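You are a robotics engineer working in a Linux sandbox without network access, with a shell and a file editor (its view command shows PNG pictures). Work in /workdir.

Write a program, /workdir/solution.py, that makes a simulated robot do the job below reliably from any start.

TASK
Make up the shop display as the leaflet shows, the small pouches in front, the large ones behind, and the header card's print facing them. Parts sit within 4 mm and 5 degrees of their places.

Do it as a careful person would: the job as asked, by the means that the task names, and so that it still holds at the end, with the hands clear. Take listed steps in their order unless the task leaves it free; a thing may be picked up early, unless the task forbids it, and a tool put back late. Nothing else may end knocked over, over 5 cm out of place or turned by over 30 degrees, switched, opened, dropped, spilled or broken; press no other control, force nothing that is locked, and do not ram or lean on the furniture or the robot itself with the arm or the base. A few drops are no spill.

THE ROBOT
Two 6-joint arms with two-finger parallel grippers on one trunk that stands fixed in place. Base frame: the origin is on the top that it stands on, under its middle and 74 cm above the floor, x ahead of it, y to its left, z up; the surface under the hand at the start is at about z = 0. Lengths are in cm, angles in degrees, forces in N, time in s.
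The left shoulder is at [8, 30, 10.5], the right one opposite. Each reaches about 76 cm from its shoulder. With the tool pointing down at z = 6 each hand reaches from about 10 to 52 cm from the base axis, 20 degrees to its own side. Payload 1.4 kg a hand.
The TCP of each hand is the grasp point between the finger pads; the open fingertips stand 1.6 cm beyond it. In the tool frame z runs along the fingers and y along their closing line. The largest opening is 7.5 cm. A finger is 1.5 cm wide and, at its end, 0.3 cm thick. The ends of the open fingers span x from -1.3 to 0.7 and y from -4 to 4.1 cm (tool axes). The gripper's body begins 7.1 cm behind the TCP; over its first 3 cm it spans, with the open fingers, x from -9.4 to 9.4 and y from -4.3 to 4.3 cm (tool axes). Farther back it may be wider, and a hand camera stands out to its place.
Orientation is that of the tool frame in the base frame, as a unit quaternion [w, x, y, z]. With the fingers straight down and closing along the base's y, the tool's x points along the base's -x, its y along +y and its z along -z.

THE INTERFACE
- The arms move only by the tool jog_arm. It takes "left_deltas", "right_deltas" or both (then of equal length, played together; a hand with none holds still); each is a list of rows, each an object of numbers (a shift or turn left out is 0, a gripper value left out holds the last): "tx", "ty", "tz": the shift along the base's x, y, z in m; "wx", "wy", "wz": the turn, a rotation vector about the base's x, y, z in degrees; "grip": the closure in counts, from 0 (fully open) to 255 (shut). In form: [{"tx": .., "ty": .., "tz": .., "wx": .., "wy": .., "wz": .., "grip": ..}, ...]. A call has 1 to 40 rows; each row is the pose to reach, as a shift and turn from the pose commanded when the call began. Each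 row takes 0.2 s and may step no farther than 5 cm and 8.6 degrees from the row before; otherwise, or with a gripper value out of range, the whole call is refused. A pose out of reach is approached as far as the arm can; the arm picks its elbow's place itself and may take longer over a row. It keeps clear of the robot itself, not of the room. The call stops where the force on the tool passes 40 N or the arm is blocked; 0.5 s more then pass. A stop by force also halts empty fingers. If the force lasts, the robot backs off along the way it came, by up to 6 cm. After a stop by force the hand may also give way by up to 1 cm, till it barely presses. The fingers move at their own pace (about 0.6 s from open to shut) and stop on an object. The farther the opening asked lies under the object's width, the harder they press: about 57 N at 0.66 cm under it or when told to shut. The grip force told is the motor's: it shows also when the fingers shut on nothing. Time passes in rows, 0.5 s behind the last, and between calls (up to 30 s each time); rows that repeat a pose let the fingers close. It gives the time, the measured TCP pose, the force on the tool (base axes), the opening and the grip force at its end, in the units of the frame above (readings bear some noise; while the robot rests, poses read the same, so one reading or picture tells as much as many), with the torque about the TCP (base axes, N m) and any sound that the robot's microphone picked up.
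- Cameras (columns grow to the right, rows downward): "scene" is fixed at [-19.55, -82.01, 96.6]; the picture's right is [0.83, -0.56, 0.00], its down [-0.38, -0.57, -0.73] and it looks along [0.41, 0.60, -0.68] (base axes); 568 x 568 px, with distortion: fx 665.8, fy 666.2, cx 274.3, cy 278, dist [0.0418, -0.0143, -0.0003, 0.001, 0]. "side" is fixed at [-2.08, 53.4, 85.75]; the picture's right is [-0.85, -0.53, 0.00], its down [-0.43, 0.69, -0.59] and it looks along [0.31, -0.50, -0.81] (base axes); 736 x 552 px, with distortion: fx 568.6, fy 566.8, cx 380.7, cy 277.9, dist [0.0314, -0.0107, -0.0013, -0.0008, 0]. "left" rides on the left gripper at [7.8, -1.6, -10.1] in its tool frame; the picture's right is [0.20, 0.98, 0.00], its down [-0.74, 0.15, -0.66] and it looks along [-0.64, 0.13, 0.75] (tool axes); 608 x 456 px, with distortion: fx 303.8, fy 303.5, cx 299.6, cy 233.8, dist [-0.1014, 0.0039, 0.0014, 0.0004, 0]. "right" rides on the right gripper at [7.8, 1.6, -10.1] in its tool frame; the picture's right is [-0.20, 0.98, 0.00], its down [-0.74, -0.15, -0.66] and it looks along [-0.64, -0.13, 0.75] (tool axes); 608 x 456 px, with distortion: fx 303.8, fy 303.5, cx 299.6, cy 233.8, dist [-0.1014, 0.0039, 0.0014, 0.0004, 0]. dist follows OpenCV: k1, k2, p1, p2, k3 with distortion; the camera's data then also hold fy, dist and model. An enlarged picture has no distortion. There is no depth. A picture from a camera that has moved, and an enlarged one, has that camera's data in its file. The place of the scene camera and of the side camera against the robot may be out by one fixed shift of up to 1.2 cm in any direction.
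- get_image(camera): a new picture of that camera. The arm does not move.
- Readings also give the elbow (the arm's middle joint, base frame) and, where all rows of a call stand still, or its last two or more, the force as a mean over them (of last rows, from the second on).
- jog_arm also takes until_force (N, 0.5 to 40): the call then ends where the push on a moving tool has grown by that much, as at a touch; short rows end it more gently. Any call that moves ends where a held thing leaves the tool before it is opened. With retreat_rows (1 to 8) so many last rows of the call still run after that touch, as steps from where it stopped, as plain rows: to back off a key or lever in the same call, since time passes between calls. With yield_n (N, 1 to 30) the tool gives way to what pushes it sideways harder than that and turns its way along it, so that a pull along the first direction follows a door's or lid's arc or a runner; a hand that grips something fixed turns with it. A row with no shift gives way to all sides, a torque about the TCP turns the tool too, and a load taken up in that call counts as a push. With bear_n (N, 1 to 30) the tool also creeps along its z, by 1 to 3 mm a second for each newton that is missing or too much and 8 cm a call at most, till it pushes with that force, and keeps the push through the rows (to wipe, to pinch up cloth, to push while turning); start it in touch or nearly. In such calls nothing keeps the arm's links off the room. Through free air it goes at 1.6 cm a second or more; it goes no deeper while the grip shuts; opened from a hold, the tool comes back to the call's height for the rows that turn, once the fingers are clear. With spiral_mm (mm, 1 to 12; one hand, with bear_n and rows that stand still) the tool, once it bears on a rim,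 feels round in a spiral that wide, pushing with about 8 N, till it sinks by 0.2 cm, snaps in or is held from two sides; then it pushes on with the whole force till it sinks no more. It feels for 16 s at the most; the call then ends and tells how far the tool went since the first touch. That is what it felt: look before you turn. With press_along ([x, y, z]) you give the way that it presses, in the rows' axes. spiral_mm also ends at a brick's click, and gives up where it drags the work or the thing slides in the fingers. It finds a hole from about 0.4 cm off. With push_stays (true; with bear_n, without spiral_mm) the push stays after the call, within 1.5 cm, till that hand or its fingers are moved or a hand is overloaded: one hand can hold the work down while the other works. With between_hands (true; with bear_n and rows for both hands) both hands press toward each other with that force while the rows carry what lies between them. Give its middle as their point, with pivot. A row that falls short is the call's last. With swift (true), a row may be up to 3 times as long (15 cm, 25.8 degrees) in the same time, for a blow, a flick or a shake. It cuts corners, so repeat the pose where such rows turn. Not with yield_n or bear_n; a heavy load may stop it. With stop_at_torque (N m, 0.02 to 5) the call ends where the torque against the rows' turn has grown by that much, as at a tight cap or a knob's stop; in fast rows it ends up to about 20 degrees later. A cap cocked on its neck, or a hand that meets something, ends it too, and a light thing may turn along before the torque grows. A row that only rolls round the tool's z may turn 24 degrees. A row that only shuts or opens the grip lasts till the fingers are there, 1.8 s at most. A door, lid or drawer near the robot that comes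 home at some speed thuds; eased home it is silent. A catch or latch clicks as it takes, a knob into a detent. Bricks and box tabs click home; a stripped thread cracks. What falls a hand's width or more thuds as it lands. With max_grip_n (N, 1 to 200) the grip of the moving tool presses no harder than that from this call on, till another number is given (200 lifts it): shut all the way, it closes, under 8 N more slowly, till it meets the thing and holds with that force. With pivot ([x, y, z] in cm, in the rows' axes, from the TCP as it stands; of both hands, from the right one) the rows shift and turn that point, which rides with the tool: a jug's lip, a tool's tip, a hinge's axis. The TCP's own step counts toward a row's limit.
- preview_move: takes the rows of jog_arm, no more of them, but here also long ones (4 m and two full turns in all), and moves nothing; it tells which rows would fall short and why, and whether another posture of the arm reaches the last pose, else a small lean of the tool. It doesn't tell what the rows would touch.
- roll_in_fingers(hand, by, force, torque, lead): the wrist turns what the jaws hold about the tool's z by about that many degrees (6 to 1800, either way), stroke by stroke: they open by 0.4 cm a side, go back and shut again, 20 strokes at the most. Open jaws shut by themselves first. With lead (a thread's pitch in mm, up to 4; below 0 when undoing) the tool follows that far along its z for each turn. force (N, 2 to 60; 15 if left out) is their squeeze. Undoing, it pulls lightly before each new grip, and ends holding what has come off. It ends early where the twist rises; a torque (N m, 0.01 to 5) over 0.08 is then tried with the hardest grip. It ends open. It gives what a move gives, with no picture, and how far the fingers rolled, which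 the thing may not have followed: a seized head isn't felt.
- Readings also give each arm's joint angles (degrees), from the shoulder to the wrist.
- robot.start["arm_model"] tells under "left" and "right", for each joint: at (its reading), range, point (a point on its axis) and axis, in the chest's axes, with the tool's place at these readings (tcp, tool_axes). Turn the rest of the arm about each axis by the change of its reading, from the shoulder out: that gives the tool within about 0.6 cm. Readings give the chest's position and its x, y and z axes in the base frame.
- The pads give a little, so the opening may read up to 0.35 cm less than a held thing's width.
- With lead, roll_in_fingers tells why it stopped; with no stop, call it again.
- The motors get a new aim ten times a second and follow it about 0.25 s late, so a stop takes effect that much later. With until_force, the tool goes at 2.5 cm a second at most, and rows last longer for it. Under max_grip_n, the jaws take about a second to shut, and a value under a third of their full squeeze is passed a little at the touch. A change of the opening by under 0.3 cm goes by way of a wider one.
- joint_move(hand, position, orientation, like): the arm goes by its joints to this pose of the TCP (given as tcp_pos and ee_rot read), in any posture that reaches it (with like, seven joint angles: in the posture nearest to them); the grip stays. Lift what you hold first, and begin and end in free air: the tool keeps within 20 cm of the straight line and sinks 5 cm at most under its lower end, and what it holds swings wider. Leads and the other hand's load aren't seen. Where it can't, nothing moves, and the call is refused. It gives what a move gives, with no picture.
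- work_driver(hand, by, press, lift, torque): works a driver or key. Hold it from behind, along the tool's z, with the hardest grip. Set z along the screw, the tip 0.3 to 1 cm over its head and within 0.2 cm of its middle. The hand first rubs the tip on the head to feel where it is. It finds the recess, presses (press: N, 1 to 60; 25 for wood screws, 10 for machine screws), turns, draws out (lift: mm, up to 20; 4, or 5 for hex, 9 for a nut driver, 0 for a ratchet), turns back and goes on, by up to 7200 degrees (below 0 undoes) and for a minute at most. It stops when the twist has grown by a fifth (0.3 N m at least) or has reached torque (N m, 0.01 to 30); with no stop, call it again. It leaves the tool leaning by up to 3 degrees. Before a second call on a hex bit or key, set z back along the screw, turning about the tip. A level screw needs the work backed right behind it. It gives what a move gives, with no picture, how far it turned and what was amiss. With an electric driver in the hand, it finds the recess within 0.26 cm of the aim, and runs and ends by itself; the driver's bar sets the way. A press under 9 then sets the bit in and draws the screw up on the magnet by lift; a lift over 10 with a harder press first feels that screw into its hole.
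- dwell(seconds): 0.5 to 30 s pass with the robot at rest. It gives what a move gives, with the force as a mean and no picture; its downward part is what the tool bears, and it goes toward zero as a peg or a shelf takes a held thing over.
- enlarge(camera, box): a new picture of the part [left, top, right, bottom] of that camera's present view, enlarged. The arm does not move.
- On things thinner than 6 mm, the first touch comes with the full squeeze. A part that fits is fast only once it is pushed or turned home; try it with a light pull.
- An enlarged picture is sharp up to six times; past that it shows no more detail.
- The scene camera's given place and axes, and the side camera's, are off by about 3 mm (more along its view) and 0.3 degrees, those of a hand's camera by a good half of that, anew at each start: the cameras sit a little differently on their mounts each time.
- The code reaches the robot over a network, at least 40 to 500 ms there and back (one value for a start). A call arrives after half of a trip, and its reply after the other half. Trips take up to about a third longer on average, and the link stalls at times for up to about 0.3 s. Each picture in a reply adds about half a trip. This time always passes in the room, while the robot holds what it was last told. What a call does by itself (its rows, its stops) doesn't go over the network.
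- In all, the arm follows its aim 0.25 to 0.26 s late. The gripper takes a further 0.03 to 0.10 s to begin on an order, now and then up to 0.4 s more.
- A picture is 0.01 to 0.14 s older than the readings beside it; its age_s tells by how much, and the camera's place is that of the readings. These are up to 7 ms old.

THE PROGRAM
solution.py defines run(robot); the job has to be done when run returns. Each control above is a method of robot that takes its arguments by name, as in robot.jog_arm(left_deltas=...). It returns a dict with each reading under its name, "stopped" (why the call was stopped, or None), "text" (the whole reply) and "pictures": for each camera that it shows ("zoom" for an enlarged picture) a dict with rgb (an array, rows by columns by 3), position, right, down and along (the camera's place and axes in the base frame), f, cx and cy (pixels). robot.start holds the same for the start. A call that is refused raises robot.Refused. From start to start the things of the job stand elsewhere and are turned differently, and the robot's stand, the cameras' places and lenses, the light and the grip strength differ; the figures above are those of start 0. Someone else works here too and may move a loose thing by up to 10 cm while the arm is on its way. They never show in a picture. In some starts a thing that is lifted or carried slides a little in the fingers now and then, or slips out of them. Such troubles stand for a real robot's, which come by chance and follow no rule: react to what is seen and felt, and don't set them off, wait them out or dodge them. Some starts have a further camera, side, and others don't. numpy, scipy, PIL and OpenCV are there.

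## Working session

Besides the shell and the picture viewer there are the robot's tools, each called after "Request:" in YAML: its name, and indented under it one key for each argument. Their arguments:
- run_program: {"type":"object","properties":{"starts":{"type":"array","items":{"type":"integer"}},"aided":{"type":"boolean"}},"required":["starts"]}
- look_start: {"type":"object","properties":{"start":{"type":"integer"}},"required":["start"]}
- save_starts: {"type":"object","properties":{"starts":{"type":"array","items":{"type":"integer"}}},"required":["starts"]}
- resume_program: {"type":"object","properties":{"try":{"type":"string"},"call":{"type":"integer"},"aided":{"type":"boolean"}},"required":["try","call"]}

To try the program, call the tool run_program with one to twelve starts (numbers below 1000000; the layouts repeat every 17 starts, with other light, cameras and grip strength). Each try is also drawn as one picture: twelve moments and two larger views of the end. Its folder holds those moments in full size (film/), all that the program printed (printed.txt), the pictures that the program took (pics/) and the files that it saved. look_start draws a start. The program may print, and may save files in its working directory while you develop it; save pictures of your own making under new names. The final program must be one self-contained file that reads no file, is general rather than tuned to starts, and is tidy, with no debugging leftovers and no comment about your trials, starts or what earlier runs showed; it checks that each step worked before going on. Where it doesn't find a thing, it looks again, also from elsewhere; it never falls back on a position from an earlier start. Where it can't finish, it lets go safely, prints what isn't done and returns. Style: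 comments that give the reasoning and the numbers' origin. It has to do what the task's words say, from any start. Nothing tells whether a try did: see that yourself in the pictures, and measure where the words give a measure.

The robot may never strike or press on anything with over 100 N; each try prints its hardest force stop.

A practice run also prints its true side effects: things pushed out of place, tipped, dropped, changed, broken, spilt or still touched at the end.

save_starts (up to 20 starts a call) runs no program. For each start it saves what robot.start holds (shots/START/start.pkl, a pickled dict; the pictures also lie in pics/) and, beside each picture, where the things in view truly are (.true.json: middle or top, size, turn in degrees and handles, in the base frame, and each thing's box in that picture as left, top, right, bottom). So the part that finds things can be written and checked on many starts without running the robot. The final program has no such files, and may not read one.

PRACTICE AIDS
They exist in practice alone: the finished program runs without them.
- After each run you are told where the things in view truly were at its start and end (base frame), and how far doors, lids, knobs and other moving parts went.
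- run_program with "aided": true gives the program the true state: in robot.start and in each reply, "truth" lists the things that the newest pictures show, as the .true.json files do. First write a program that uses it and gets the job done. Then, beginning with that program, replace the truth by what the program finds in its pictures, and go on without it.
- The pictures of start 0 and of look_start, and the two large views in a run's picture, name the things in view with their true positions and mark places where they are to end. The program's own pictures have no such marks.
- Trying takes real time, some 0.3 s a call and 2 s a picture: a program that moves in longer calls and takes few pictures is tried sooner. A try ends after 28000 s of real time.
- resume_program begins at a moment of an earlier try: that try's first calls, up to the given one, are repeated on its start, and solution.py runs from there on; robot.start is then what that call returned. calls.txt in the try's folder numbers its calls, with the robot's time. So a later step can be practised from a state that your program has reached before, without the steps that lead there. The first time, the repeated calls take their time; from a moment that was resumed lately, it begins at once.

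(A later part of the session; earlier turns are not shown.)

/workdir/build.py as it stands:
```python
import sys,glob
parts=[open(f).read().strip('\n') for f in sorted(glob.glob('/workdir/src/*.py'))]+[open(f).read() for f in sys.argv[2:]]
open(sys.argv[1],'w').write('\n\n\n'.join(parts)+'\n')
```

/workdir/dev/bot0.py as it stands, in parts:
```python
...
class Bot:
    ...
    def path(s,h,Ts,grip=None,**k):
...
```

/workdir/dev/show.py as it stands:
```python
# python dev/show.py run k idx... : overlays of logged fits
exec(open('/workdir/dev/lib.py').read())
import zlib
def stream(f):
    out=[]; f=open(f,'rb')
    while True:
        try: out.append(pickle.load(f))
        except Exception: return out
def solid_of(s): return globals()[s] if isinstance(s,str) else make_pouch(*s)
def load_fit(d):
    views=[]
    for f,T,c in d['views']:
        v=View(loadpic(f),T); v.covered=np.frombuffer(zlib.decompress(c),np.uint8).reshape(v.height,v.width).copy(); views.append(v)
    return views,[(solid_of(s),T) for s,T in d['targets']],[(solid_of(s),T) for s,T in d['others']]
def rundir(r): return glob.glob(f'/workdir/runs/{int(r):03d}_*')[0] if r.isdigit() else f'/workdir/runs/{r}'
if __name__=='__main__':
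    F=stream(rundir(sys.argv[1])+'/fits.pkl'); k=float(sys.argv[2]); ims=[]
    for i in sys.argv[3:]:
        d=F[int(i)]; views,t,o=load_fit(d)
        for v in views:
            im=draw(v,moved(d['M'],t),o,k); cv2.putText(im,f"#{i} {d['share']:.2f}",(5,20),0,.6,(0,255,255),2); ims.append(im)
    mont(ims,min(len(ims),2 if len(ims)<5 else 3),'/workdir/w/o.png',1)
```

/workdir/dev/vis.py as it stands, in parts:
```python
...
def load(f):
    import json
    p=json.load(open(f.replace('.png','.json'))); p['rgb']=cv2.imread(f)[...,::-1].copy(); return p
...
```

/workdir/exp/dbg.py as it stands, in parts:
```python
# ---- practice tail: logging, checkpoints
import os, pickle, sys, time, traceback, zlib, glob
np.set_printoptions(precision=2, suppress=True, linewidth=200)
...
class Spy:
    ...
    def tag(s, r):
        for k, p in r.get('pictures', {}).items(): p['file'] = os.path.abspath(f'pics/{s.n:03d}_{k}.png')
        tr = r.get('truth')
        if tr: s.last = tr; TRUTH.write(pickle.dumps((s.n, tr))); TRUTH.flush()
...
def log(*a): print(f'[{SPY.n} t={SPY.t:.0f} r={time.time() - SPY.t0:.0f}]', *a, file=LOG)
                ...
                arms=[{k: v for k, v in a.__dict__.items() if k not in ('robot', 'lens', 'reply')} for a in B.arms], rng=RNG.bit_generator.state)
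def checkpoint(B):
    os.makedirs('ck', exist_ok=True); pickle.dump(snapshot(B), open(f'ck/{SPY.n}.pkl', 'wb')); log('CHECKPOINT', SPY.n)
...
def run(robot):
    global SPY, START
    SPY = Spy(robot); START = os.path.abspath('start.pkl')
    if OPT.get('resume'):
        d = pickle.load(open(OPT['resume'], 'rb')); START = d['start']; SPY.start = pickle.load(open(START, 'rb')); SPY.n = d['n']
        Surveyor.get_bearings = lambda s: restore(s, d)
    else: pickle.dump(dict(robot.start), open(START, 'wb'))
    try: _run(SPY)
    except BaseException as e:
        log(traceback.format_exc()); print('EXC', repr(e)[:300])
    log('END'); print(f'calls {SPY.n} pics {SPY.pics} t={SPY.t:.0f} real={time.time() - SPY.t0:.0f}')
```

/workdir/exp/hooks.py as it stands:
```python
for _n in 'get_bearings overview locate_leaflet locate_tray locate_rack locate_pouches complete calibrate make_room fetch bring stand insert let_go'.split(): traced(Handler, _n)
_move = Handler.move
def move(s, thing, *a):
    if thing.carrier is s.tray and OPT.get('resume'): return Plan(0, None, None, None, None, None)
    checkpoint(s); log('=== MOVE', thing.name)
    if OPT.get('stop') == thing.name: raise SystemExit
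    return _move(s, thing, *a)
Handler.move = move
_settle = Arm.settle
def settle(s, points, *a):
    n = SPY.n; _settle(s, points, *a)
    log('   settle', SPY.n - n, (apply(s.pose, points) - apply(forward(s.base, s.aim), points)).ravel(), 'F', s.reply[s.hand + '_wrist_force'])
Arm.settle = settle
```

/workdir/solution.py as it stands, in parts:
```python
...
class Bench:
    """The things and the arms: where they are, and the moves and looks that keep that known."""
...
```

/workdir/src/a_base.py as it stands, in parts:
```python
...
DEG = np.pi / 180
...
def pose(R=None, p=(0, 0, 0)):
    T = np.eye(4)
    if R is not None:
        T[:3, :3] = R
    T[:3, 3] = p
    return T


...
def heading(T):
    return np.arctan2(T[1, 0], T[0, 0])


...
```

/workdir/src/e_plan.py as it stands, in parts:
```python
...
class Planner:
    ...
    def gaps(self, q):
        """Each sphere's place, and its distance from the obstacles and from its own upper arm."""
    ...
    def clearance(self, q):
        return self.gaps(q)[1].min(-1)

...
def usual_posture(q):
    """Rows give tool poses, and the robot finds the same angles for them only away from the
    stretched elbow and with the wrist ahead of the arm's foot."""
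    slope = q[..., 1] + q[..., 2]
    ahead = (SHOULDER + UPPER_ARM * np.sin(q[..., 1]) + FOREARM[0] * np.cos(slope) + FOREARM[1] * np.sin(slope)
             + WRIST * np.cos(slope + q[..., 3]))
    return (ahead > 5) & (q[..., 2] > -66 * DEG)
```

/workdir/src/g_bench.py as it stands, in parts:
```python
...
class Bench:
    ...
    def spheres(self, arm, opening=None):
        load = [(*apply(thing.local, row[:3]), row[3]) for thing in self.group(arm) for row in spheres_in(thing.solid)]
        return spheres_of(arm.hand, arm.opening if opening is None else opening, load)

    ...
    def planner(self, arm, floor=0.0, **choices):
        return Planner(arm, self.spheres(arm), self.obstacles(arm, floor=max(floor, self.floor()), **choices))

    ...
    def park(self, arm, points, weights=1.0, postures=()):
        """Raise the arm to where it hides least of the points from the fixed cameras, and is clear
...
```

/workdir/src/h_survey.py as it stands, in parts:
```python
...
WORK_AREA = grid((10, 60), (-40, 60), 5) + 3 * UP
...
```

```bash
cd /workdir && grep -v register runs/013_start0/log.txt | cut -c1-210; ls runs/013_start0/pics | head -30
```

```text
[162 t=0 r=0] > get_bearings
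[162 t=0 r=1] > locate_leaflet 
[164 t=252 r=9] > overview
[170 t=259 r=19] > locate_leaflet 
[170 t=259 r=21] > locate_tray 
[172 t=259 r=31] > locate_rack 
[172 t=259 r=35] > locate_pouches 
[172 t=259 r=39] > calibrate left
[186 t=294 r=77] > calibrate right
[186 t=294 r=98] !! calibrate Trouble('no clear way for the right arm')
[186 t=294 r=98] Traceback (most recent call last):
  File "solution.py", line 1300, in travel
    corners = planner.way(arm.q, q, margin)
  File "solution.py", line 976, in way
    raise Trouble(f"no clear way for the {self.arm.hand} arm")
<run_path>.Trouble: no clear way for the right arm

During handling of the above exception, another exception occurred:

Traceback (most recent call last):
  File "solution.py", line 1889, in run
    try: _run(SPY)
         ~~~~^^^^^
  File "solution.py", line 1796, in run
    bench.get_bearings()
    ~~~~~~~~~~~~~~~~~~^^
  File "solution.py", line 1863, in g
    try: return f(s, *a, **k)
                ~^^^^^^^^^^^^
  File "solution.py", line 1406, in get_bearings
    self.calibrate(arm)
    ~~~~~~~~~~~~~~^^^^^
  File "solution.py", line 1863, in g
    try: return f(s, *a, **k)
                ~^^^^^^^^^^^^
  File "solution.py", line 1489, in calibrate
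    self.travel(arm, q, 3 if arm.sightings else 4.5, TALLEST["pouch"])
    ~~~~~~~~~~~^^^^^^^^^^^^^^^^^^^^^^^^^^^^^^^^^^^^^^^^^^^^^^^^^^^^^^^
  File "solution.py", line 1302, in travel
    corners = planner.way(arm.q, q, margin * 0.55)
  File "solution.py", line 976, in way
    raise Trouble(f"no clear way for the {self.arm.hand} arm")
<run_path>.Trouble: no clear way for the right arm

[186 t=294 r=98] END
199_scene.json
199_scene.png
200_side.json
200_side.png
201_zoom.json
201_zoom.png
202_zoom.json
202_zoom.png
205_left.json
205_left.png
207_left.json
207_left.png
209_left.json
209_left.png
211_left.json
211_left.png
213_left.json
213_left.png
216_left.json
216_left.png
```

```bash
cd /workdir && ls runs/012_start0/pics | grep png | tr '\n' ' '; grep -n "get_image\|enlarge" runs/012_start0/spy.txt | cut -d' ' -f1 | cut -d: -f2 | tr '\n' ' '; echo; grep "get_image\|enlarge" runs/012_start0/calls.txt | cut -d' ' -f1 | tr '\n' ' '; head -12 runs/013_start0/calls.txt; sed -n 1,14p runs/012_start0/spy.txt | cut -c1-300
```

```text
000_left.png 000_right.png 000_scene.png 000_side.png 007_scene.png 008_side.png 009_zoom.png 010_zoom.png 014_left.png 016_left.png 019_left.png 021_left.png 024_left.png 026_left.png 030_right.png 033_right.png 035_right.png 038_right.png 040_right.png 043_right.png 050_left.png 061_left.png 062_right.png 063_zoom.png 064_zoom.png 069_left.png 070_right.png 071_zoom.png 072_zoom.png 088_left.png 089_right.png 090_zoom.png 091_zoom.png 099_left.png 110_left.png 111_right.png 112_zoom.png 113_zoom.png 117_left.png 118_right.png 119_zoom.png 120_zoom.png 137_left.png 138_right.png 139_zoom.png 140_zoom.png 148_left.png 160_left.png 161_right.png 162_zoom.png 163_zoom.png 165_left.png 166_right.png 167_zoom.png 168_zoom.png 183_left.png 184_right.png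 185_zoom.png 186_zoom.png 5 6 7 8 10 12 14 16 18 20 23 25 27 29 31 33 38 47 48 49 50 54 55 56 57 71 72 73 74 80 90 91 92 93 96 97 98 99 114 115 116 117 124 134 135 136 137 139 140 141 142 156 157 158 159 
5 6 7 8 10 12 14 16 18 20 23 25 27 29 31 33 38 47 48 49 50 54 55 56 57 71 72 73 74 80 90 91 92 93 96 97 98 99 114 115 116 117 124 134 135 136 137 139 140 141 142 156 157 158 159 1 6.4 s jog_arm
2 10.6 s jog_arm
3 13.2 s jog_arm
4 15.5 s jog_arm
5 15.5 s get_image
6 15.7 s get_image
7 20.5 s enlarge
8 20.7 s enlarge
9 31.2 s jog_arm
10 31.2 s get_image
11 34.6 s jog_arm
12 34.7 s get_image
1 t=6.4 jog_arm left rows=17  tcp=[39.36, 29.72, 25.8] F=[1.1, 0.0, 1.9] M=[0.0, 0.03, 0.01] op=7.49 gf=0.1 stop=None real=5.6 ["left joints allow a turn about the tool's z of: [120.0, -120.0]"]
2 t=10.6 jog_arm right rows=18  tcp=[39.86, -29.67, 25.65] F=[1.5, -0.3, 0.4] M=[0.03, -0.01, 0.0] op=7.5 gf=0.1 stop=None real=3.7 ["right joints allow a turn about the tool's z of: [120.0, -120.0]"]
3 t=13.4 jog_arm left rows=10  tcp=[27.87, 38.95, 35.05] F=[2.1, -2.8, 3.2] M=[0.01, -0.06, 0.02] op=7.49 gf=0.1 stop=None real=2.1 ["left joints allow a turn about the tool's z of: [120.0, -120.0]"]
4 t=15.7 jog_arm right rows=8  tcp=[45.31, -27.39, 37.6] F=[3.6, 0.1, 5.6] M=[-0.06, 0.11, -0.04] op=7.5 gf=0.1 stop=None real=2.2 ["right joints allow a turn about the tool's z of: [120.0, -120.0]"]
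5 get_image {'camera': 'scene'} real=1.4
6 get_image {'camera': 'side'} real=1.6
7 enlarge {'camera': 'scene', 'box': [168, 221, 350, 359]} real=4.1
8 enlarge {'camera': 'side', 'box': [264, 189, 469, 362]} real=1.3
9 t=31.5 jog_arm left rows=14  tcp=[21.84, 15.71, 18.56] F=[-1.1, 1.6, -1.0] M=[-0.01, -0.07, 0.01] op=7.49 gf=0.1 stop=None real=6.0 ["left joints allow a turn about the tool's z of: [120.0, -140.0]"]
10 get_image {'camera': 'left'} real=2.3
11 t=35.0 jog_arm left rows=6  tcp=[17.44, 9.02, 18.53] F=[0.7, 1.6, -2.5] M=[-0.06, 0.05, -0.08] op=7.49 gf=0.1 stop=None real=2.0 ["left joints allow a turn about the tool's z of: [180.0, -70.0]"]
12 get_image {'camera': 'left'} real=1.5
13 t=39.6 jog_arm left rows=13  tcp=[35.37, 12.75, 17.95] F=[1.8, -1.5, 2.3] M=[0.05, 0.05, 0.05] op=7.49 gf=0.0 stop=None real=2.7 ["left joints allow a turn about the tool's z of: [40.0, -200.0]"]
14 get_image {'camera': 'left'} real=2.4
```

```bash
cd /workdir && python - <<'E'
s=open('exp/dbg.py').read()
s=s.replace("""for k, p in r.get('pictures', {}).items(): p['file'] = os.path.abspath(f'pics/{s.n:03d}_{k}.png')""",
"""os.makedirs('my', exist_ok=True)
        for k, p in r.get('pictures', {}).items():
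            p['file'] = os.path.abspath(f'my/{s.n:04d}_{k}.png'); cv2.imwrite(p['file'], p['rgb'][..., ::-1], [cv2.IMWRITE_PNG_COMPRESSION, 1])
            json.dump({a: np.asarray(b).tolist() for a, b in p.items() if a != 'rgb'}, open(p['file'][:-4] + '.json', 'w'))""")
s=s.replace("import os, pickle,","import json, os, pickle,")
s=s.replace("Surveyor.get_bearings = lambda","Handler.get_bearings = lambda")
s=s.replace("""        log(traceback.format_exc()); print('EXC', repr(e)[:300])""","""        log(traceback.format_exc()); print('EXC', repr(e)[:300]); checkpoint(BENCH[0])""")
s=s.replace("def checkpoint(B):","""BENCH = []; _bi = Bench.__init__
def _bench(s, robot): _bi(s, robot); BENCH.append(s)
Bench.__init__ = _bench
def checkpoint(B):""")
open('exp/dbg.py','w').write(s)
E
python build.py solution.py exp/dbg.py
```

```text
(no output)
```

Request:
resume_program:
  try: "012_start0"
  call: 162
  aided: true

```text
start 0: the program ran to its end; ended at 710 s after 330 calls; force stops 0; side effects: cd large orange is still touched; picture: runs/014_start0/film.png
truly, at the start (base frame, cm): display tray middle [33.4, 1.2, 2.2], turned -5.0 degrees; short divider middle [18.9, 31.1, 2.7], turned -90.0 degrees; short divider middle [22.5, 31.1, 2.7], turned -90.0 degrees; short divider middle [26.1, 31.1, 2.7], turned -90.0 degrees; long divider middle [29.7, 31.1, 2.7], turned -90.0 degrees; long divider middle [33.3, 31.2, 2.7], turned -90.0 degrees; header card middle [37.3, 31.2, 9.1], turned -90.0 degrees; small blue pouch middle [20.6, -36.2, 3.6], turned -84.0 degrees; small orange pouch middle [31.2, -25.9, 3.6], turned -100.0 degrees; small red pouch middle [14.1, -15.2, 3.6], turned -110.0 degrees; small green pouch middle [21.1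, -17.5, 3.6], turned -93.0 degrees; medium blue pouch middle [31.4, -36.8, 4.5], turned -81.0 degrees; medium orange pouch middle [32.8, -18.9, 4.5], turned -77.0 degrees; medium red pouch middle [43.9, -36.1, 4.5], turned -74.0 degrees; medium green pouch middle [40.7, -18.0, 4.5], turned -87.0 degrees; large blue pouch middle [38.6, -25.5, 5.5], turned -89.0 degrees
truly, at the end (base frame, cm): display tray middle [33.4, 1.2, 2.2], turned -5.0 degrees; short divider middle [26.9, 1.5, 2.5], turned 86.0 degrees; short divider middle [33.3, 1.0, 2.5], turned 86.0 degrees; short divider middle [39.7, 0.4, 2.5], turned -95.0 degrees; long divider middle [33.0, -2.3, 2.5], turned 175.0 degrees; long divider middle [33.5, 4.1, 2.5], turned -5.0 degrees; header card middle [37.4, 31.1, 9.0], turned -90.0 degrees; small blue pouch middle [23.0, -4.5, 4.2], turned -88.0 degrees; small orange pouch middle [29.6, -5.1, 4.2], turned -44.0 degrees; small red pouch middle [36.1, -5.8, 4.2], turned -175.0 degrees; small green pouch middle [42.3, -6.4, 4.2], turned -143.0 degrees; medium blue pouch middle [23.8, 1.7, 5.1], turned -160.0 degrees; medium orange pouch middle [30.1, 1.3, 5.1], turned -36.0 degrees; medium red pouch middle [36.5, 0.7, 5.1], turned -19.0 degrees; medium green pouch middle [42.8, 0.1, 5.1], turned -47.0 degrees; large blue pouch middle [24.4, 8.2, 6.0], turned -63.0 degrees
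EXC Trouble("the large orange pouch isn't seen in the fingers")
calls 492 pics 59 t=709 real=595
```

```bash
cd /workdir && sed -n '/MOVE small blue/,$p' runs/014_start0/log.txt | grep -v "sight<fetch\|> " | cut -c1-190 | head -120 | sed 's/ sd=.*//; s/ views=1//; s/^\[[0-9]* t=[0-9]* r=[0-9]*\]//' | tail -75
```

```text
    settle 0 [0.03 0.1  0.02 0.03 0.08 0.02] F [2.3, -0.2, 2.4]
    settle 1 [-0.02  0.04 -0.02 -0.02  0.03 -0.02] F [0.2, -0.6, 0.4]
    fit#65 follow_up<views_of_tray<remeasure TRAY share=0.79 n=749 x=[-0.16  0.13  0.02 -0.21 -0.09  0.1 ]
    fit#66 measure<remeasure<stand (9.0, 4) share=0.90 n=66 x=[ 0.07 -0.07  0.11 -0.37 -0.06  0.  ]
    settle 0 [ 0.03 -0.06  0.02] F [4.5, 4.7, 2.2]
    settle 1 [-0.01 -0.02  0.06] F [0.5, 0.4, -0.1]
    fit#67 follow_up<views_of_tray<remeasure TRAY share=0.73 n=676 x=[-0.    0.02  0.02 -0.22 -0.06  0.16]
    fit#68 measure<remeasure<stand (9.0, 4) share=0.92 n=66 x=[-0.01  0.02  0.05 -0.15 -0.   -0.  ]
    settle 0 [-0.03 -0.09 -0.01] F [0.3, -0.1, 0.9]
 CHECKPOINT 370
 === MOVE medium orange pouch
    settle 0 [-0.04  0.07  0.04 -0.03  0.06  0.04] F [0.0, -0.1, 1.0]
    settle 1 [-0.02  0.05 -0.03 -0.01  0.05 -0.03] F [-0.7, -0.7, 0.0]
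    fit#72 follow_up<views_of_tray<remeasure TRAY share=0.70 n=809 x=[ 0.05 -0.09  0.18  0.25  0.12 -0.33]
    fit#73 measure<remeasure<stand (9.0, 5) share=0.91 n=71 x=[-0.01  0.01  0.19  0.19 -0.34 -0.  ]
    settle 1 [0.01 0.04 0.02] F [1.5, 2.3, 0.6]
    settle 0 [-0.04  0.05  0.02] F [0.8, -0.5, -0.2]
    fit#74 follow_up<views_of_tray<remeasure TRAY share=0.65 n=888 x=[ 0.1  -0.07  0.11  0.33  0.07 -0.15]
    fit#75 measure<remeasure<stand (9.0, 5) share=0.87 n=60 x=[ 0.    0.01 -0.01  0.08 -0.03  0.  ]
    settle 0 [-0.08  0.05  0.04] F [4.0, 6.9, 1.8]
 CHECKPOINT 391
 === MOVE medium red pouch
    settle 1 [-0.06  0.08 -0.12 -0.06  0.08 -0.12] F [1.0, 0.1, 1.1]
    settle 0 [-0.1   0.02 -0.02 -0.11  0.03 -0.02] F [-0.2, -0.5, 1.7]
    fit#79 follow_up<views_of_tray<remeasure TRAY share=0.64 n=707 x=[-0.08  0.16  0.17 -0.13  0.23  0.12]
    fit#80 measure<remeasure<stand (9.0, 6) share=0.86 n=50 x=[ 0.05 -0.04  0.22 -0.29 -0.22 -0.  ]
    settle 0 [ 0.14 -0.13  0.01] F [1.9, 1.2, 1.3]
    settle 4 [ 0.03  0.06 -0.09] F [2.0, 0.1, 0.2]
    fit#81 follow_up<views_of_tray<remeasure TRAY share=0.59 n=748 x=[ 0.05 -0.01  0.13 -0.18  0.3  -0.09]
    fit#82 measure<remeasure<stand (9.0, 6) share=0.82 n=51 x=[-0.    0.03  0.08  0.15  0.09  0.  ]
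    settle 1 [0.04 0.02 0.01] F [-0.2, 0.1, 0.6]
 CHECKPOINT 417
 === MOVE medium green pouch
    settle 0 [0.   0.18 0.04 0.01 0.16 0.04] F [6.4, 2.6, 2.2]
    settle 2 [ 0.02 -0.01 -0.19  0.03  0.   -0.19] F [-0.4, 0.2, 0.0]
    fit#86 follow_up<views_of_tray<remeasure TRAY share=0.67 n=709 x=[-0.01 -0.05  0.36 -0.02  0.06  0.34]
    fit#87 measure<remeasure<stand (9.0, 7) share=0.96 n=86 x=[-0.1  -0.07  0.2   0.12 -0.43 -0.02]
    settle 1 [ 0.1   0.13 -0.04] F [2.9, 2.5, 1.7]
    settle 4 [0.04 0.07 0.32] F [-1.9, -2.0, -2.4]
    fit#88 follow_up<views_of_tray<remeasure TRAY share=0.61 n=801 x=[-0.   -0.09  0.23 -0.09  0.06 -0.03]
    fit#89 measure<remeasure<stand (9.0, 7) share=0.93 n=84 x=[-0.03 -0.01  0.03  0.   -0.14 -0.01]
    settle 3 [ 0.01  0.01 -0.04] F [-0.8, -0.2, -0.8]
 CHECKPOINT 447
 === MOVE large blue pouch
    settle 0 [ 0.05  0.06 -0.07  0.08  0.05 -0.06] F [1.8, 1.0, 0.6]
    settle 1 [-0.01  0.06 -0.02 -0.01  0.05 -0.02] F [-0.2, -0.8, 1.6]
    fit#93 follow_up<views_of_tray<remeasure TRAY share=0.71 n=656 x=[ 0.16 -0.07  0.05 -0.04  0.06 -0.57]
    fit#94 measure<remeasure<stand (10.8, 4) share=0.93 n=87 x=[-0.01 -0.    0.03 -0.24 -0.29 -0.04]
    settle 0 [-0.08 -0.13 -0.13] F [2.0, 8.0, 2.7]
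    settle 1 [0.05 0.02 0.04] F [1.1, 0.3, -0.9]
    fit#95 follow_up<views_of_tray<remeasure TRAY share=0.66 n=607 x=[-0.01  0.1   0.03  0.09 -0.14  0.2 ]
    fit#96 measure<remeasure<stand (10.8, 4) share=0.92 n=80 x=[-0.01  0.01  0.01 -0.14 -0.15 -0.02]
    settle 1 [-0.04  0.06  0.07] F [0.0, 1.5, -1.1]
 CHECKPOINT 470
 === MOVE large orange pouch
    settle 1 [0.02 0.11 0.13 0.01 0.1  0.12] F [11.6, -0.7, 3.0]
    settle 0 [-0.09  0.08  0.   -0.1   0.07 -0.  ] F [4.4, -0.5, 1.3]
    fit#100 follow_up<views_of_tray<remeasure TRAY share=0.64 n=504 x=[-0.14  0.09  0.17  0.02 -0.08  0.09]
    fit#101 measure<remeasure<stand (10.8, 5) share=0.87 n=106 x=[-0.11 -0.05  0.07 -0.08 -0.3  -0.04]
    settle 1 [-0.06  0.09 -0.1 ] F [0.1, 0.8, -1.0]
    settle 1 [-0.05  0.1  -0.04] F [0.3, 0.7, 0.4]
    fit#102 follow_up<views_of_tray<remeasure TRAY share=0.51 n=381 x=[ 0.13  0.01  0.07  0.32 -0.25  0.35]
    fit#103 register<views_of_tray<remeasure TRAY share=0.00 n=0 x=[0. 0. 0. 0. 0. 0.]
    fit#104 register<views_of_tray<remeasure TRAY share=0.81 n=1200 x=[ 0.34 -0.37 -0.38  0.13  0.02  0.17]
    fit#105 register<views_of_tray<remeasure TRAY share=0.72 n=489 x=[-0.04  0.68 -0.67 -0.46 -0.08 -0.02]
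    fit#106 measure<remeasure<stand (10.8, 5) views=2 share=0.91 n=10 x=[-0.01  0.   -0.02  0.01 -0.01  0.  ]
 !! stand Trouble("the large orange pouch isn't seen in the fingers")
 Traceback (most recent call last):
  File "solution.py", line 1895, in run
    try: _run(SPY)
         ~~~~^^^^^
  File "solution.py", line 1798, in run
    while bench.move(thing).place is not None:
          ~~~~~~~~~~^^^^^^^
  File "<string>", line 7, in move
```

View /workdir/runs/014_start0/film.png

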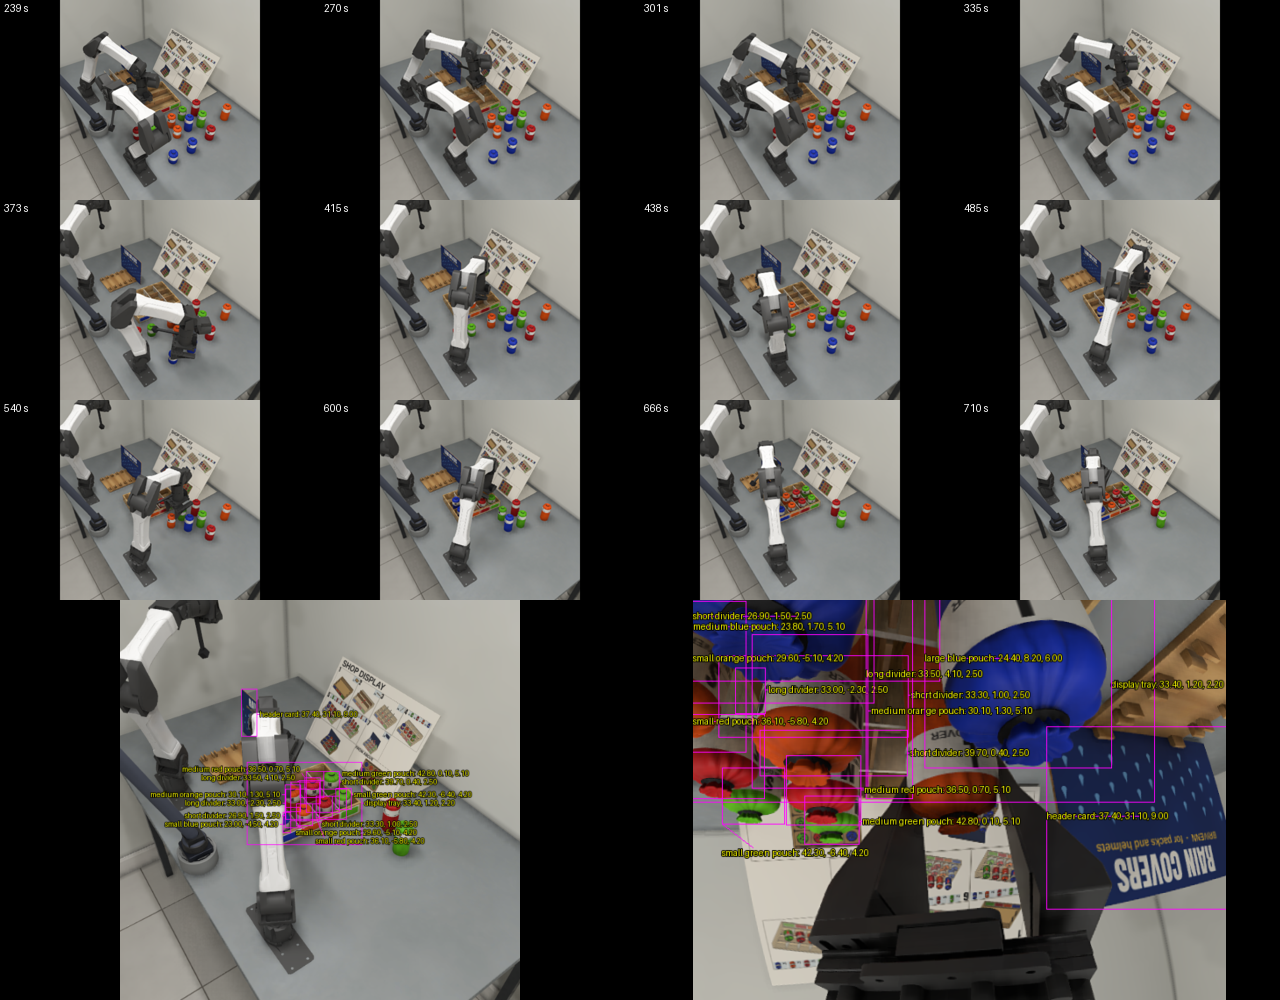

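```bash
cd /workdir && echo "{'stop':'long divider 2'}" > exp/opt.txt; python dev/show.py 14 1.3 81 88 100 102
```

```text
(no output)
```

Request:
run_program:
  starts: [1,2]
  aided: true

```text
start 1: the program ran to its end; ended at 18 s after 4 calls; force stops 0; side effects: none; picture: runs/015_start1/film.png
truly, at the start (base frame, cm): display tray middle [30.4, 11.6, 2.2], turned 92.0 degrees; short divider middle [19.3, 39.7, 2.7], turned -88.0 degrees; short divider middle [22.9, 39.8, 2.7], turned -88.0 degrees; short divider middle [26.5, 40.0, 2.7], turned -88.0 degrees; long divider middle [30.1, 40.1, 2.7], turned -88.0 degrees; long divider middle [33.7, 40.2, 2.7], turned -88.0 degrees; header card middle [37.8, 40.3, 9.0], turned -88.0 degrees; small blue pouch middle [22.2, -24.4, 3.6], turned -96.0 degrees; small orange pouch middle [32.7, -16.4, 3.6], turned -79.0 degrees; small red pouch middle [21.3, -8.2, 3.6], turned -129.0 degrees; small green pouch middle [25.2, -16.8, 3.6], turned -53.0 degrees; medium blue pouch middle [32.0, -27.1, 4.5], turned -91.0 degrees; medium orange pouch middle [32.5, -7.1, 4.5], turned -61.0 degrees; medium red pouch middle [38.7, -23.6, 4.5], turned -69.0 degrees; medium green pouch middle [40.6, -6.6, 4.5], turned -69.0 degrees; large blue pouch middle [40.3, -15.6, 5.4], turned -84.0 degrees
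truly, at the end (base frame, cm): display tray middle [30.4, 11.6, 2.2], turned 92.0 degrees; short divider middle [19.3, 39.7, 2.7], turned -88.0 degrees; short divider middle [22.9, 39.8, 2.7], turned -88.0 degrees; short divider middle [26.5, 40.0, 2.7], turned -88.0 degrees; long divider middle [30.1, 40.1, 2.7], turned -88.0 degrees; long divider middle [33.7, 40.2, 2.7], turned -88.0 degrees; header card middle [37.8, 40.3, 9.0], turned -88.0 degrees; small blue pouch middle [22.2, -24.4, 3.6], turned -96.0 degrees; small orange pouch middle [32.7, -16.4, 3.6], turned -79.0 degrees; small red pouch middle [21.3, -8.2, 3.6], turned -129.0 degrees; small green pouch middle [25.2, -16.8, 3.6], turned -53.0 degrees; medium blue pouch middle [32.0, -27.1, 4.5], turned -91.0 degrees; medium orange pouch middle [32.5, -7.1, 4.5], turned -61.0 degrees; medium red pouch middle [38.7, -23.6, 4.5], turned -69.0 degrees; medium green pouch middle [40.6, -6.6, 4.5], turned -69.0 degrees; large blue pouch middle [40.3, -15.6, 5.4], turned -84.0 degrees
EXC Trouble('no clear way for the right arm')
calls 4 pics 0 t=18 real=36

start 2: the program ran to its end; ended at 13 s after 3 calls; force stops 0; side effects: none; picture: runs/015_start2/film.png
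truly, at the start (base frame, cm): display tray middle [31.9, 12.6, 2.2], turned -96.0 degrees; short divider middle [27.2, 42.2, 2.7], turned -73.0 degrees; short divider middle [30.6, 43.2, 2.7], turned -73.0 degrees; short divider middle [34.1, 44.3, 2.7], turned -73.0 degrees; long divider middle [37.5, 45.4, 2.7], turned -73.0 degrees; long divider middle [40.9, 46.5, 2.7], turned -73.0 degrees; header card middle [44.7, 47.7, 9.1], turned -73.0 degrees; small blue pouch middle [13.3, -18.9, 3.6], turned -78.0 degrees; small orange pouch middle [31.8, -20.7, 3.6], turned -51.0 degrees; small red pouch middle [15.9, 0.8, 3.6], turned -103.0 degrees; small green pouch middle [24.5, -14.9, 3.6], turned -79.0 degrees; medium blue pouch middle [32.3, -28.7, 4.5], turned -91.0 degrees; medium orange pouch middle [31.8, -7.3, 4.5], turned -59.0 degrees; medium red pouch middle [39.5, -27.0, 4.5], turned -74.0 degrees; medium green pouch middle [39.1, -5.7, 4.5], turned -90.0 degrees; large blue pouch middle [41.0, -17.2, 5.4], turned -90.0 degrees
truly, at the end (base frame, cm): display tray middle [31.9, 12.6, 2.2], turned -96.0 degrees; short divider middle [27.2, 42.2, 2.7], turned -73.0 degrees; short divider middle [30.6, 43.2, 2.7], turned -73.0 degrees; short divider middle [34.1, 44.3, 2.7], turned -73.0 degrees; long divider middle [37.5, 45.4, 2.7], turned -73.0 degrees; long divider middle [40.9, 46.5, 2.7], turned -73.0 degrees; header card middle [44.7, 47.7, 9.1], turned -73.0 degrees; small blue pouch middle [13.3, -18.9, 3.6], turned -78.0 degrees; small orange pouch middle [31.8, -20.7, 3.6], turned -51.0 degrees; small red pouch middle [15.9, 0.8, 3.6], turned -103.0 degrees; small green pouch middle [24.5, -14.9, 3.6], turned -79.0 degrees; medium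 blue pouch middle [32.3, -28.7, 4.5], turned -91.0 degrees; medium orange pouch middle [31.8, -7.3, 4.5], turned -59.0 degrees; medium red pouch middle [39.5, -27.0, 4.5], turned -74.0 degrees; medium green pouch middle [39.1, -5.7, 4.5], turned -90.0 degrees; large blue pouch middle [41.0, -17.2, 5.4], turned -90.0 degrees
EXC Trouble('no clear way for the left arm')
calls 3 pics 0 t=13 real=30
```

Request:
run_program:
  starts: [3]
  aided: true

```text
start 3: the program ran to its end; ended at 186 s after 89 calls; force stops 0; side effects: none; picture: runs/016_start3/film.png
truly, at the start (base frame, cm): display tray middle [31.7, 10.0, 2.2], turned -175.0 degrees; short divider middle [19.2, 43.5, 2.7], turned -93.0 degrees; short divider middle [22.8, 43.3, 2.7], turned -93.0 degrees; short divider middle [26.4, 43.1, 2.7], turned -93.0 degrees; long divider middle [30.0, 42.9, 2.7], turned -93.0 degrees; long divider middle [33.6, 42.7, 2.7], turned -93.0 degrees; header card middle [37.6, 42.5, 9.1], turned -93.0 degrees; small blue pouch middle [21.6, -24.3, 3.6], turned -80.0 degrees; small orange pouch middle [31.9, -15.0, 3.6], turned -95.0 degrees; small red pouch middle [15.6, -6.3, 3.6], turned -134.0 degrees; small green pouch middle [24.0, -8.0, 3.6], turned -100.0 degrees; medium blue pouch middle [31.9, -23.8, 4.5], turned -74.0 degrees; medium orange pouch middle [32.6, -6.6, 4.5], turned -68.0 degrees; medium red pouch middle [47.9, -28.0, 4.5], turned -29.0 degrees; medium green pouch middle [39.2, -8.3, 4.5], turned -88.0 degrees; large blue pouch middle [39.2, -15.5, 5.4], turned 128.0 degrees
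truly, at the end (base frame, cm): display tray middle [31.7, 10.0, 2.2], turned -175.0 degrees; short divider middle [19.1, 43.5, 2.7], turned -93.0 degrees; short divider middle [22.7, 43.3, 2.7], turned -93.0 degrees; short divider middle [26.3, 43.1, 2.7], turned -93.0 degrees; long divider middle [31.3, 13.5, 2.5], turned -175.0 degrees; long divider middle [33.5, 42.7, 2.7], turned -93.0 degrees; header card middle [37.6, 42.5, 9.0], turned -93.0 degrees; small blue pouch middle [21.6, -24.3, 3.6], turned -80.0 degrees; small orange pouch middle [31.9, -15.0, 3.6], turned -95.0 degrees; small red pouch middle [15.6, -6.3, 3.6], turned -134.0 degrees; small green pouch middle [24.0, -8.0, 3.6], turned -100.0 degrees; medium blue pouch middle [31.9, -23.8, 4.5], turned -74.0 degrees; medium orange pouch middle [32.6, -6.6, 4.5], turned -68.0 degrees; medium red pouch middle [47.9, -28.0, 4.5], turned -29.0 degrees; medium green pouch middle [39.2, -8.3, 4.5], turned -88.0 degrees; large blue pouch middle [39.2, -15.5, 5.4], turned 128.0 degrees
EXC SystemExit()
calls 89 pics 29 t=186 real=233
```

```bash
cd /workdir; for d in runs/01[56]*; do stat -c '%n %w %y' $d/start.pkl $d/log.txt | cut -c1-110; done
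```

```text
runs/015_start1/start.pkl 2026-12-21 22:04:56.929240603 +0000 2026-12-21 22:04:56.929804738 +0000
runs/015_start1/log.txt 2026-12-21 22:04:56.621804727 +0000 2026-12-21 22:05:32.529040398 +0000
runs/015_start2/start.pkl 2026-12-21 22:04:57.706728118 +0000 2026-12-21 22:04:57.709804765 +0000
runs/015_start2/log.txt 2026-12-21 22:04:57.469804757 +0000 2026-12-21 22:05:27.390539042 +0000
runs/016_start3/start.pkl 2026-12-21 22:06:04.651625331 +0000 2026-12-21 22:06:04.652286114 +0000
runs/016_start3/log.txt 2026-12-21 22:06:04.437807065 +0000 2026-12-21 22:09:57.831085161 +0000
```

View /workdir/w/o.png

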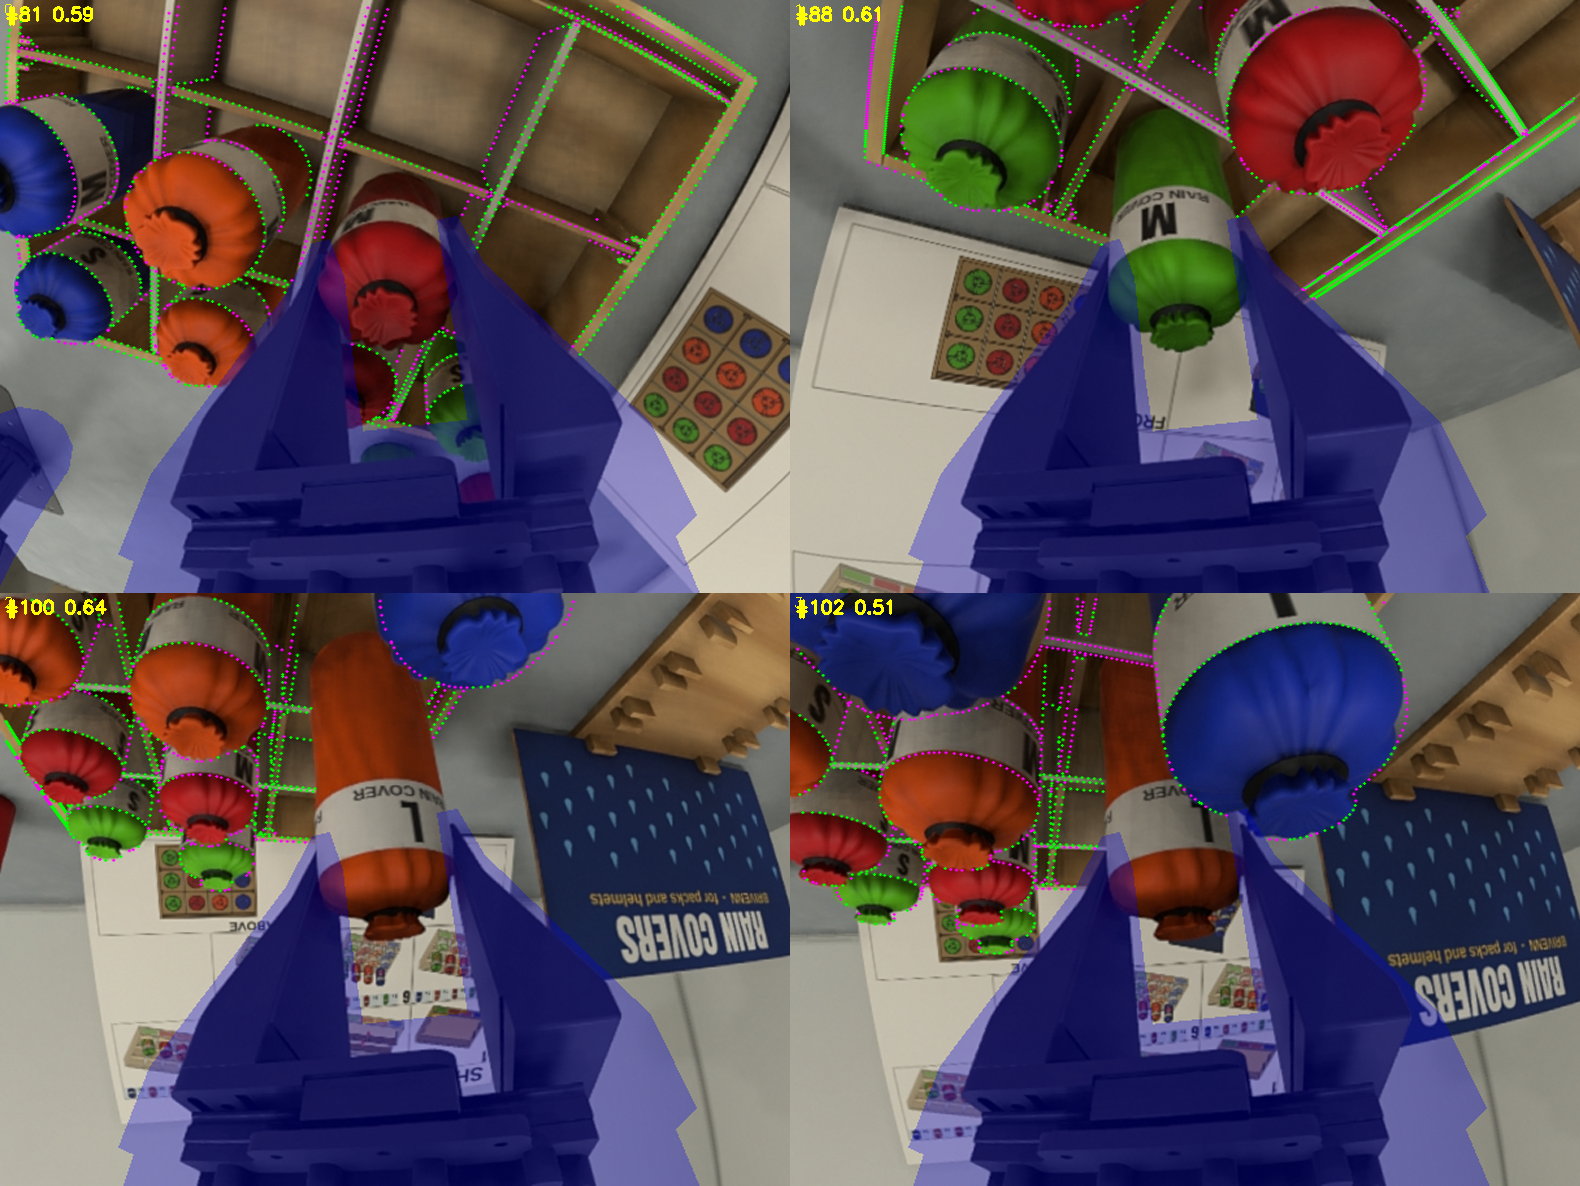

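```bash
cd /workdir
cat > dev/ck.py <<'E'
exec(open('/workdir/dev/show.py').read().split("if __name__")[0])
class Still:
    def __init__(s,start): s.start=start
def bench_at(r,n=None,cls=None):
    fs=sorted(glob.glob(rundir(r)+'/ck/*.pkl'),key=lambda f:int(os.path.basename(f)[:-4]))
    d=pickle.load(open(fs[-1] if n is None else rundir(r)+f'/ck/{n}.pkl','rb')); B=(cls or Handler)(Still(pickle.load(open(d['start'],'rb'))))
    for t,(c,T,rest) in zip(B.things,d['things']):
        t.carrier,t.local=None if c is None else B.arms[c=='right'] if isinstance(c,str) else B.things[c],T; t.__dict__.update(rest)
    for k,T in d['lenses'].items(): B.lenses[k].T=T
    for a,v in zip(B.arms,d['arms']): a.__dict__.update(v)
    return B
E
python - <<'E'
exec(open('/workdir/dev/ck.py').read())
for r,h in (('015_start1',1),('015_start2',0)):
    B=bench_at(r); arm=B.arms[h]; print(r,'leaflet',B.leaflet.pose[:3,3],heading(B.leaflet.pose)/DEG,[a.q/DEG for a in B.arms],[a.pose[:3,3] for a in B.arms])
    def travel(a,q,margin=2,floor=0):
        pl=B.planner(a,floor); 
        for qq in (a.q,q):
            P,g=pl.gaps(qq); i=g.argmin(); print(qq/DEG,g.min(),P[i],pl.spheres[i],usual_posture(qq))
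        print(pl.clearance(np.linspace(a.q,q,12)),usual_posture(np.linspace(a.q,q,12)))
    B.travel=travel; B.park(arm,WORK_AREA)
E
cat runs/015_start1/spy.txt | cut -c1-200
```

```text
015_start1 leaflet [51.375 20.685  0.   ] -3.402066074063038 [array([ 99.277, -14.995,   0.191,  29.993,   0.476,   0.249]), array([  0.134,  10.39 , -27.995,  83.95 ,   0.236,   0.418])] [array([-0.5 , 68.82, 37.52]), array([ 39.91, -29.82,  25.82])]
[  0.134  10.39  -27.995  83.95    0.236   0.418] 6.799408943116232 [ 40.401 -33.644  24.649] [ 6.    0.   -3.83  1.25  0.35] True
[  4. -45.   0.  45.   0.   0.] 10.028083801269531 [-11.472 -29.217  36.946] [2.  5.  2.  6.  3.5] False
[ 6.799  8.821 10.882 12.712 13.627 14.435 14.226 13.959 13.636 13.259 12.078 10.028] [ True  True  True  True  True  True  True  True  True  True  True False]
015_start2 leaflet [53.239 15.585  0.   ] 0.8177385877862938 [array([37.326, -6.582, -9.532, 83.942,  2.84 , 37.415]), array([  0.339,   9.615, -26.897,  83.63 ,   0.412,  -0.629])] [array([25.05, 48.92, 25.86]), array([ 39.63, -29.73,  25.76])]
[37.326 -6.582 -9.532 83.942  2.84  37.415] 5.832048820052064 [25.562 45.552 23.682] [ 6.     0.    -3.845  1.25   0.35 ] True
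[-17. -45.   0.  45.   0.   0.] 10.299724578857422 [-11.2    33.167  36.946] [ 2.   5.  -2.   6.   3.5] False
[ 5.832  7.181  8.716 10.432 12.317 13.432 13.794 13.555 13.291 12.803 11.586 10.3  ] [ True  True  True  True  True  True  True  True  True  True  True False]
1 t=7.0 jog_arm left rows=19  tcp=[39.58, 30.03, 25.74] F=[7.7, 0.2, 6.2] M=[-0.09, 0.1, 0.04] op=7.49 gf=0.1 stop=None real=4.0 ["left joints allow a turn about the tool's z of: [120.0, -120.0]"]
2 t=12.2 jog_arm right rows=22  tcp=[39.67, -29.75, 24.72] F=[-0.8, -1.5, -1.4] M=[0.0, -0.02, 0.04] op=7.46 gf=0.0 stop=None real=3.4 ["right joints allow a turn about the tool's z of: [120.0, -120.0
3 t=13.2 jog_arm right rows=2  tcp=[39.91, -29.82, 25.82] F=[-1.7, 0.0, -2.8] M=[0.01, -0.05, 0.02] op=7.46 gf=0.1 stop=None real=1.3 ["right joints allow a turn about the tool's z of: [120.0, -120.0]
4 t=18.0 jog_arm left rows=20  tcp=[-0.5, 68.82, 37.52] F=[0.5, 3.9, 5.0] M=[-0.06, -0.03, 0.09] op=7.49 gf=0.0 stop=None real=3.1 ["left joints allow a turn about the tool's z of: [120.0, -120.0]"]
```

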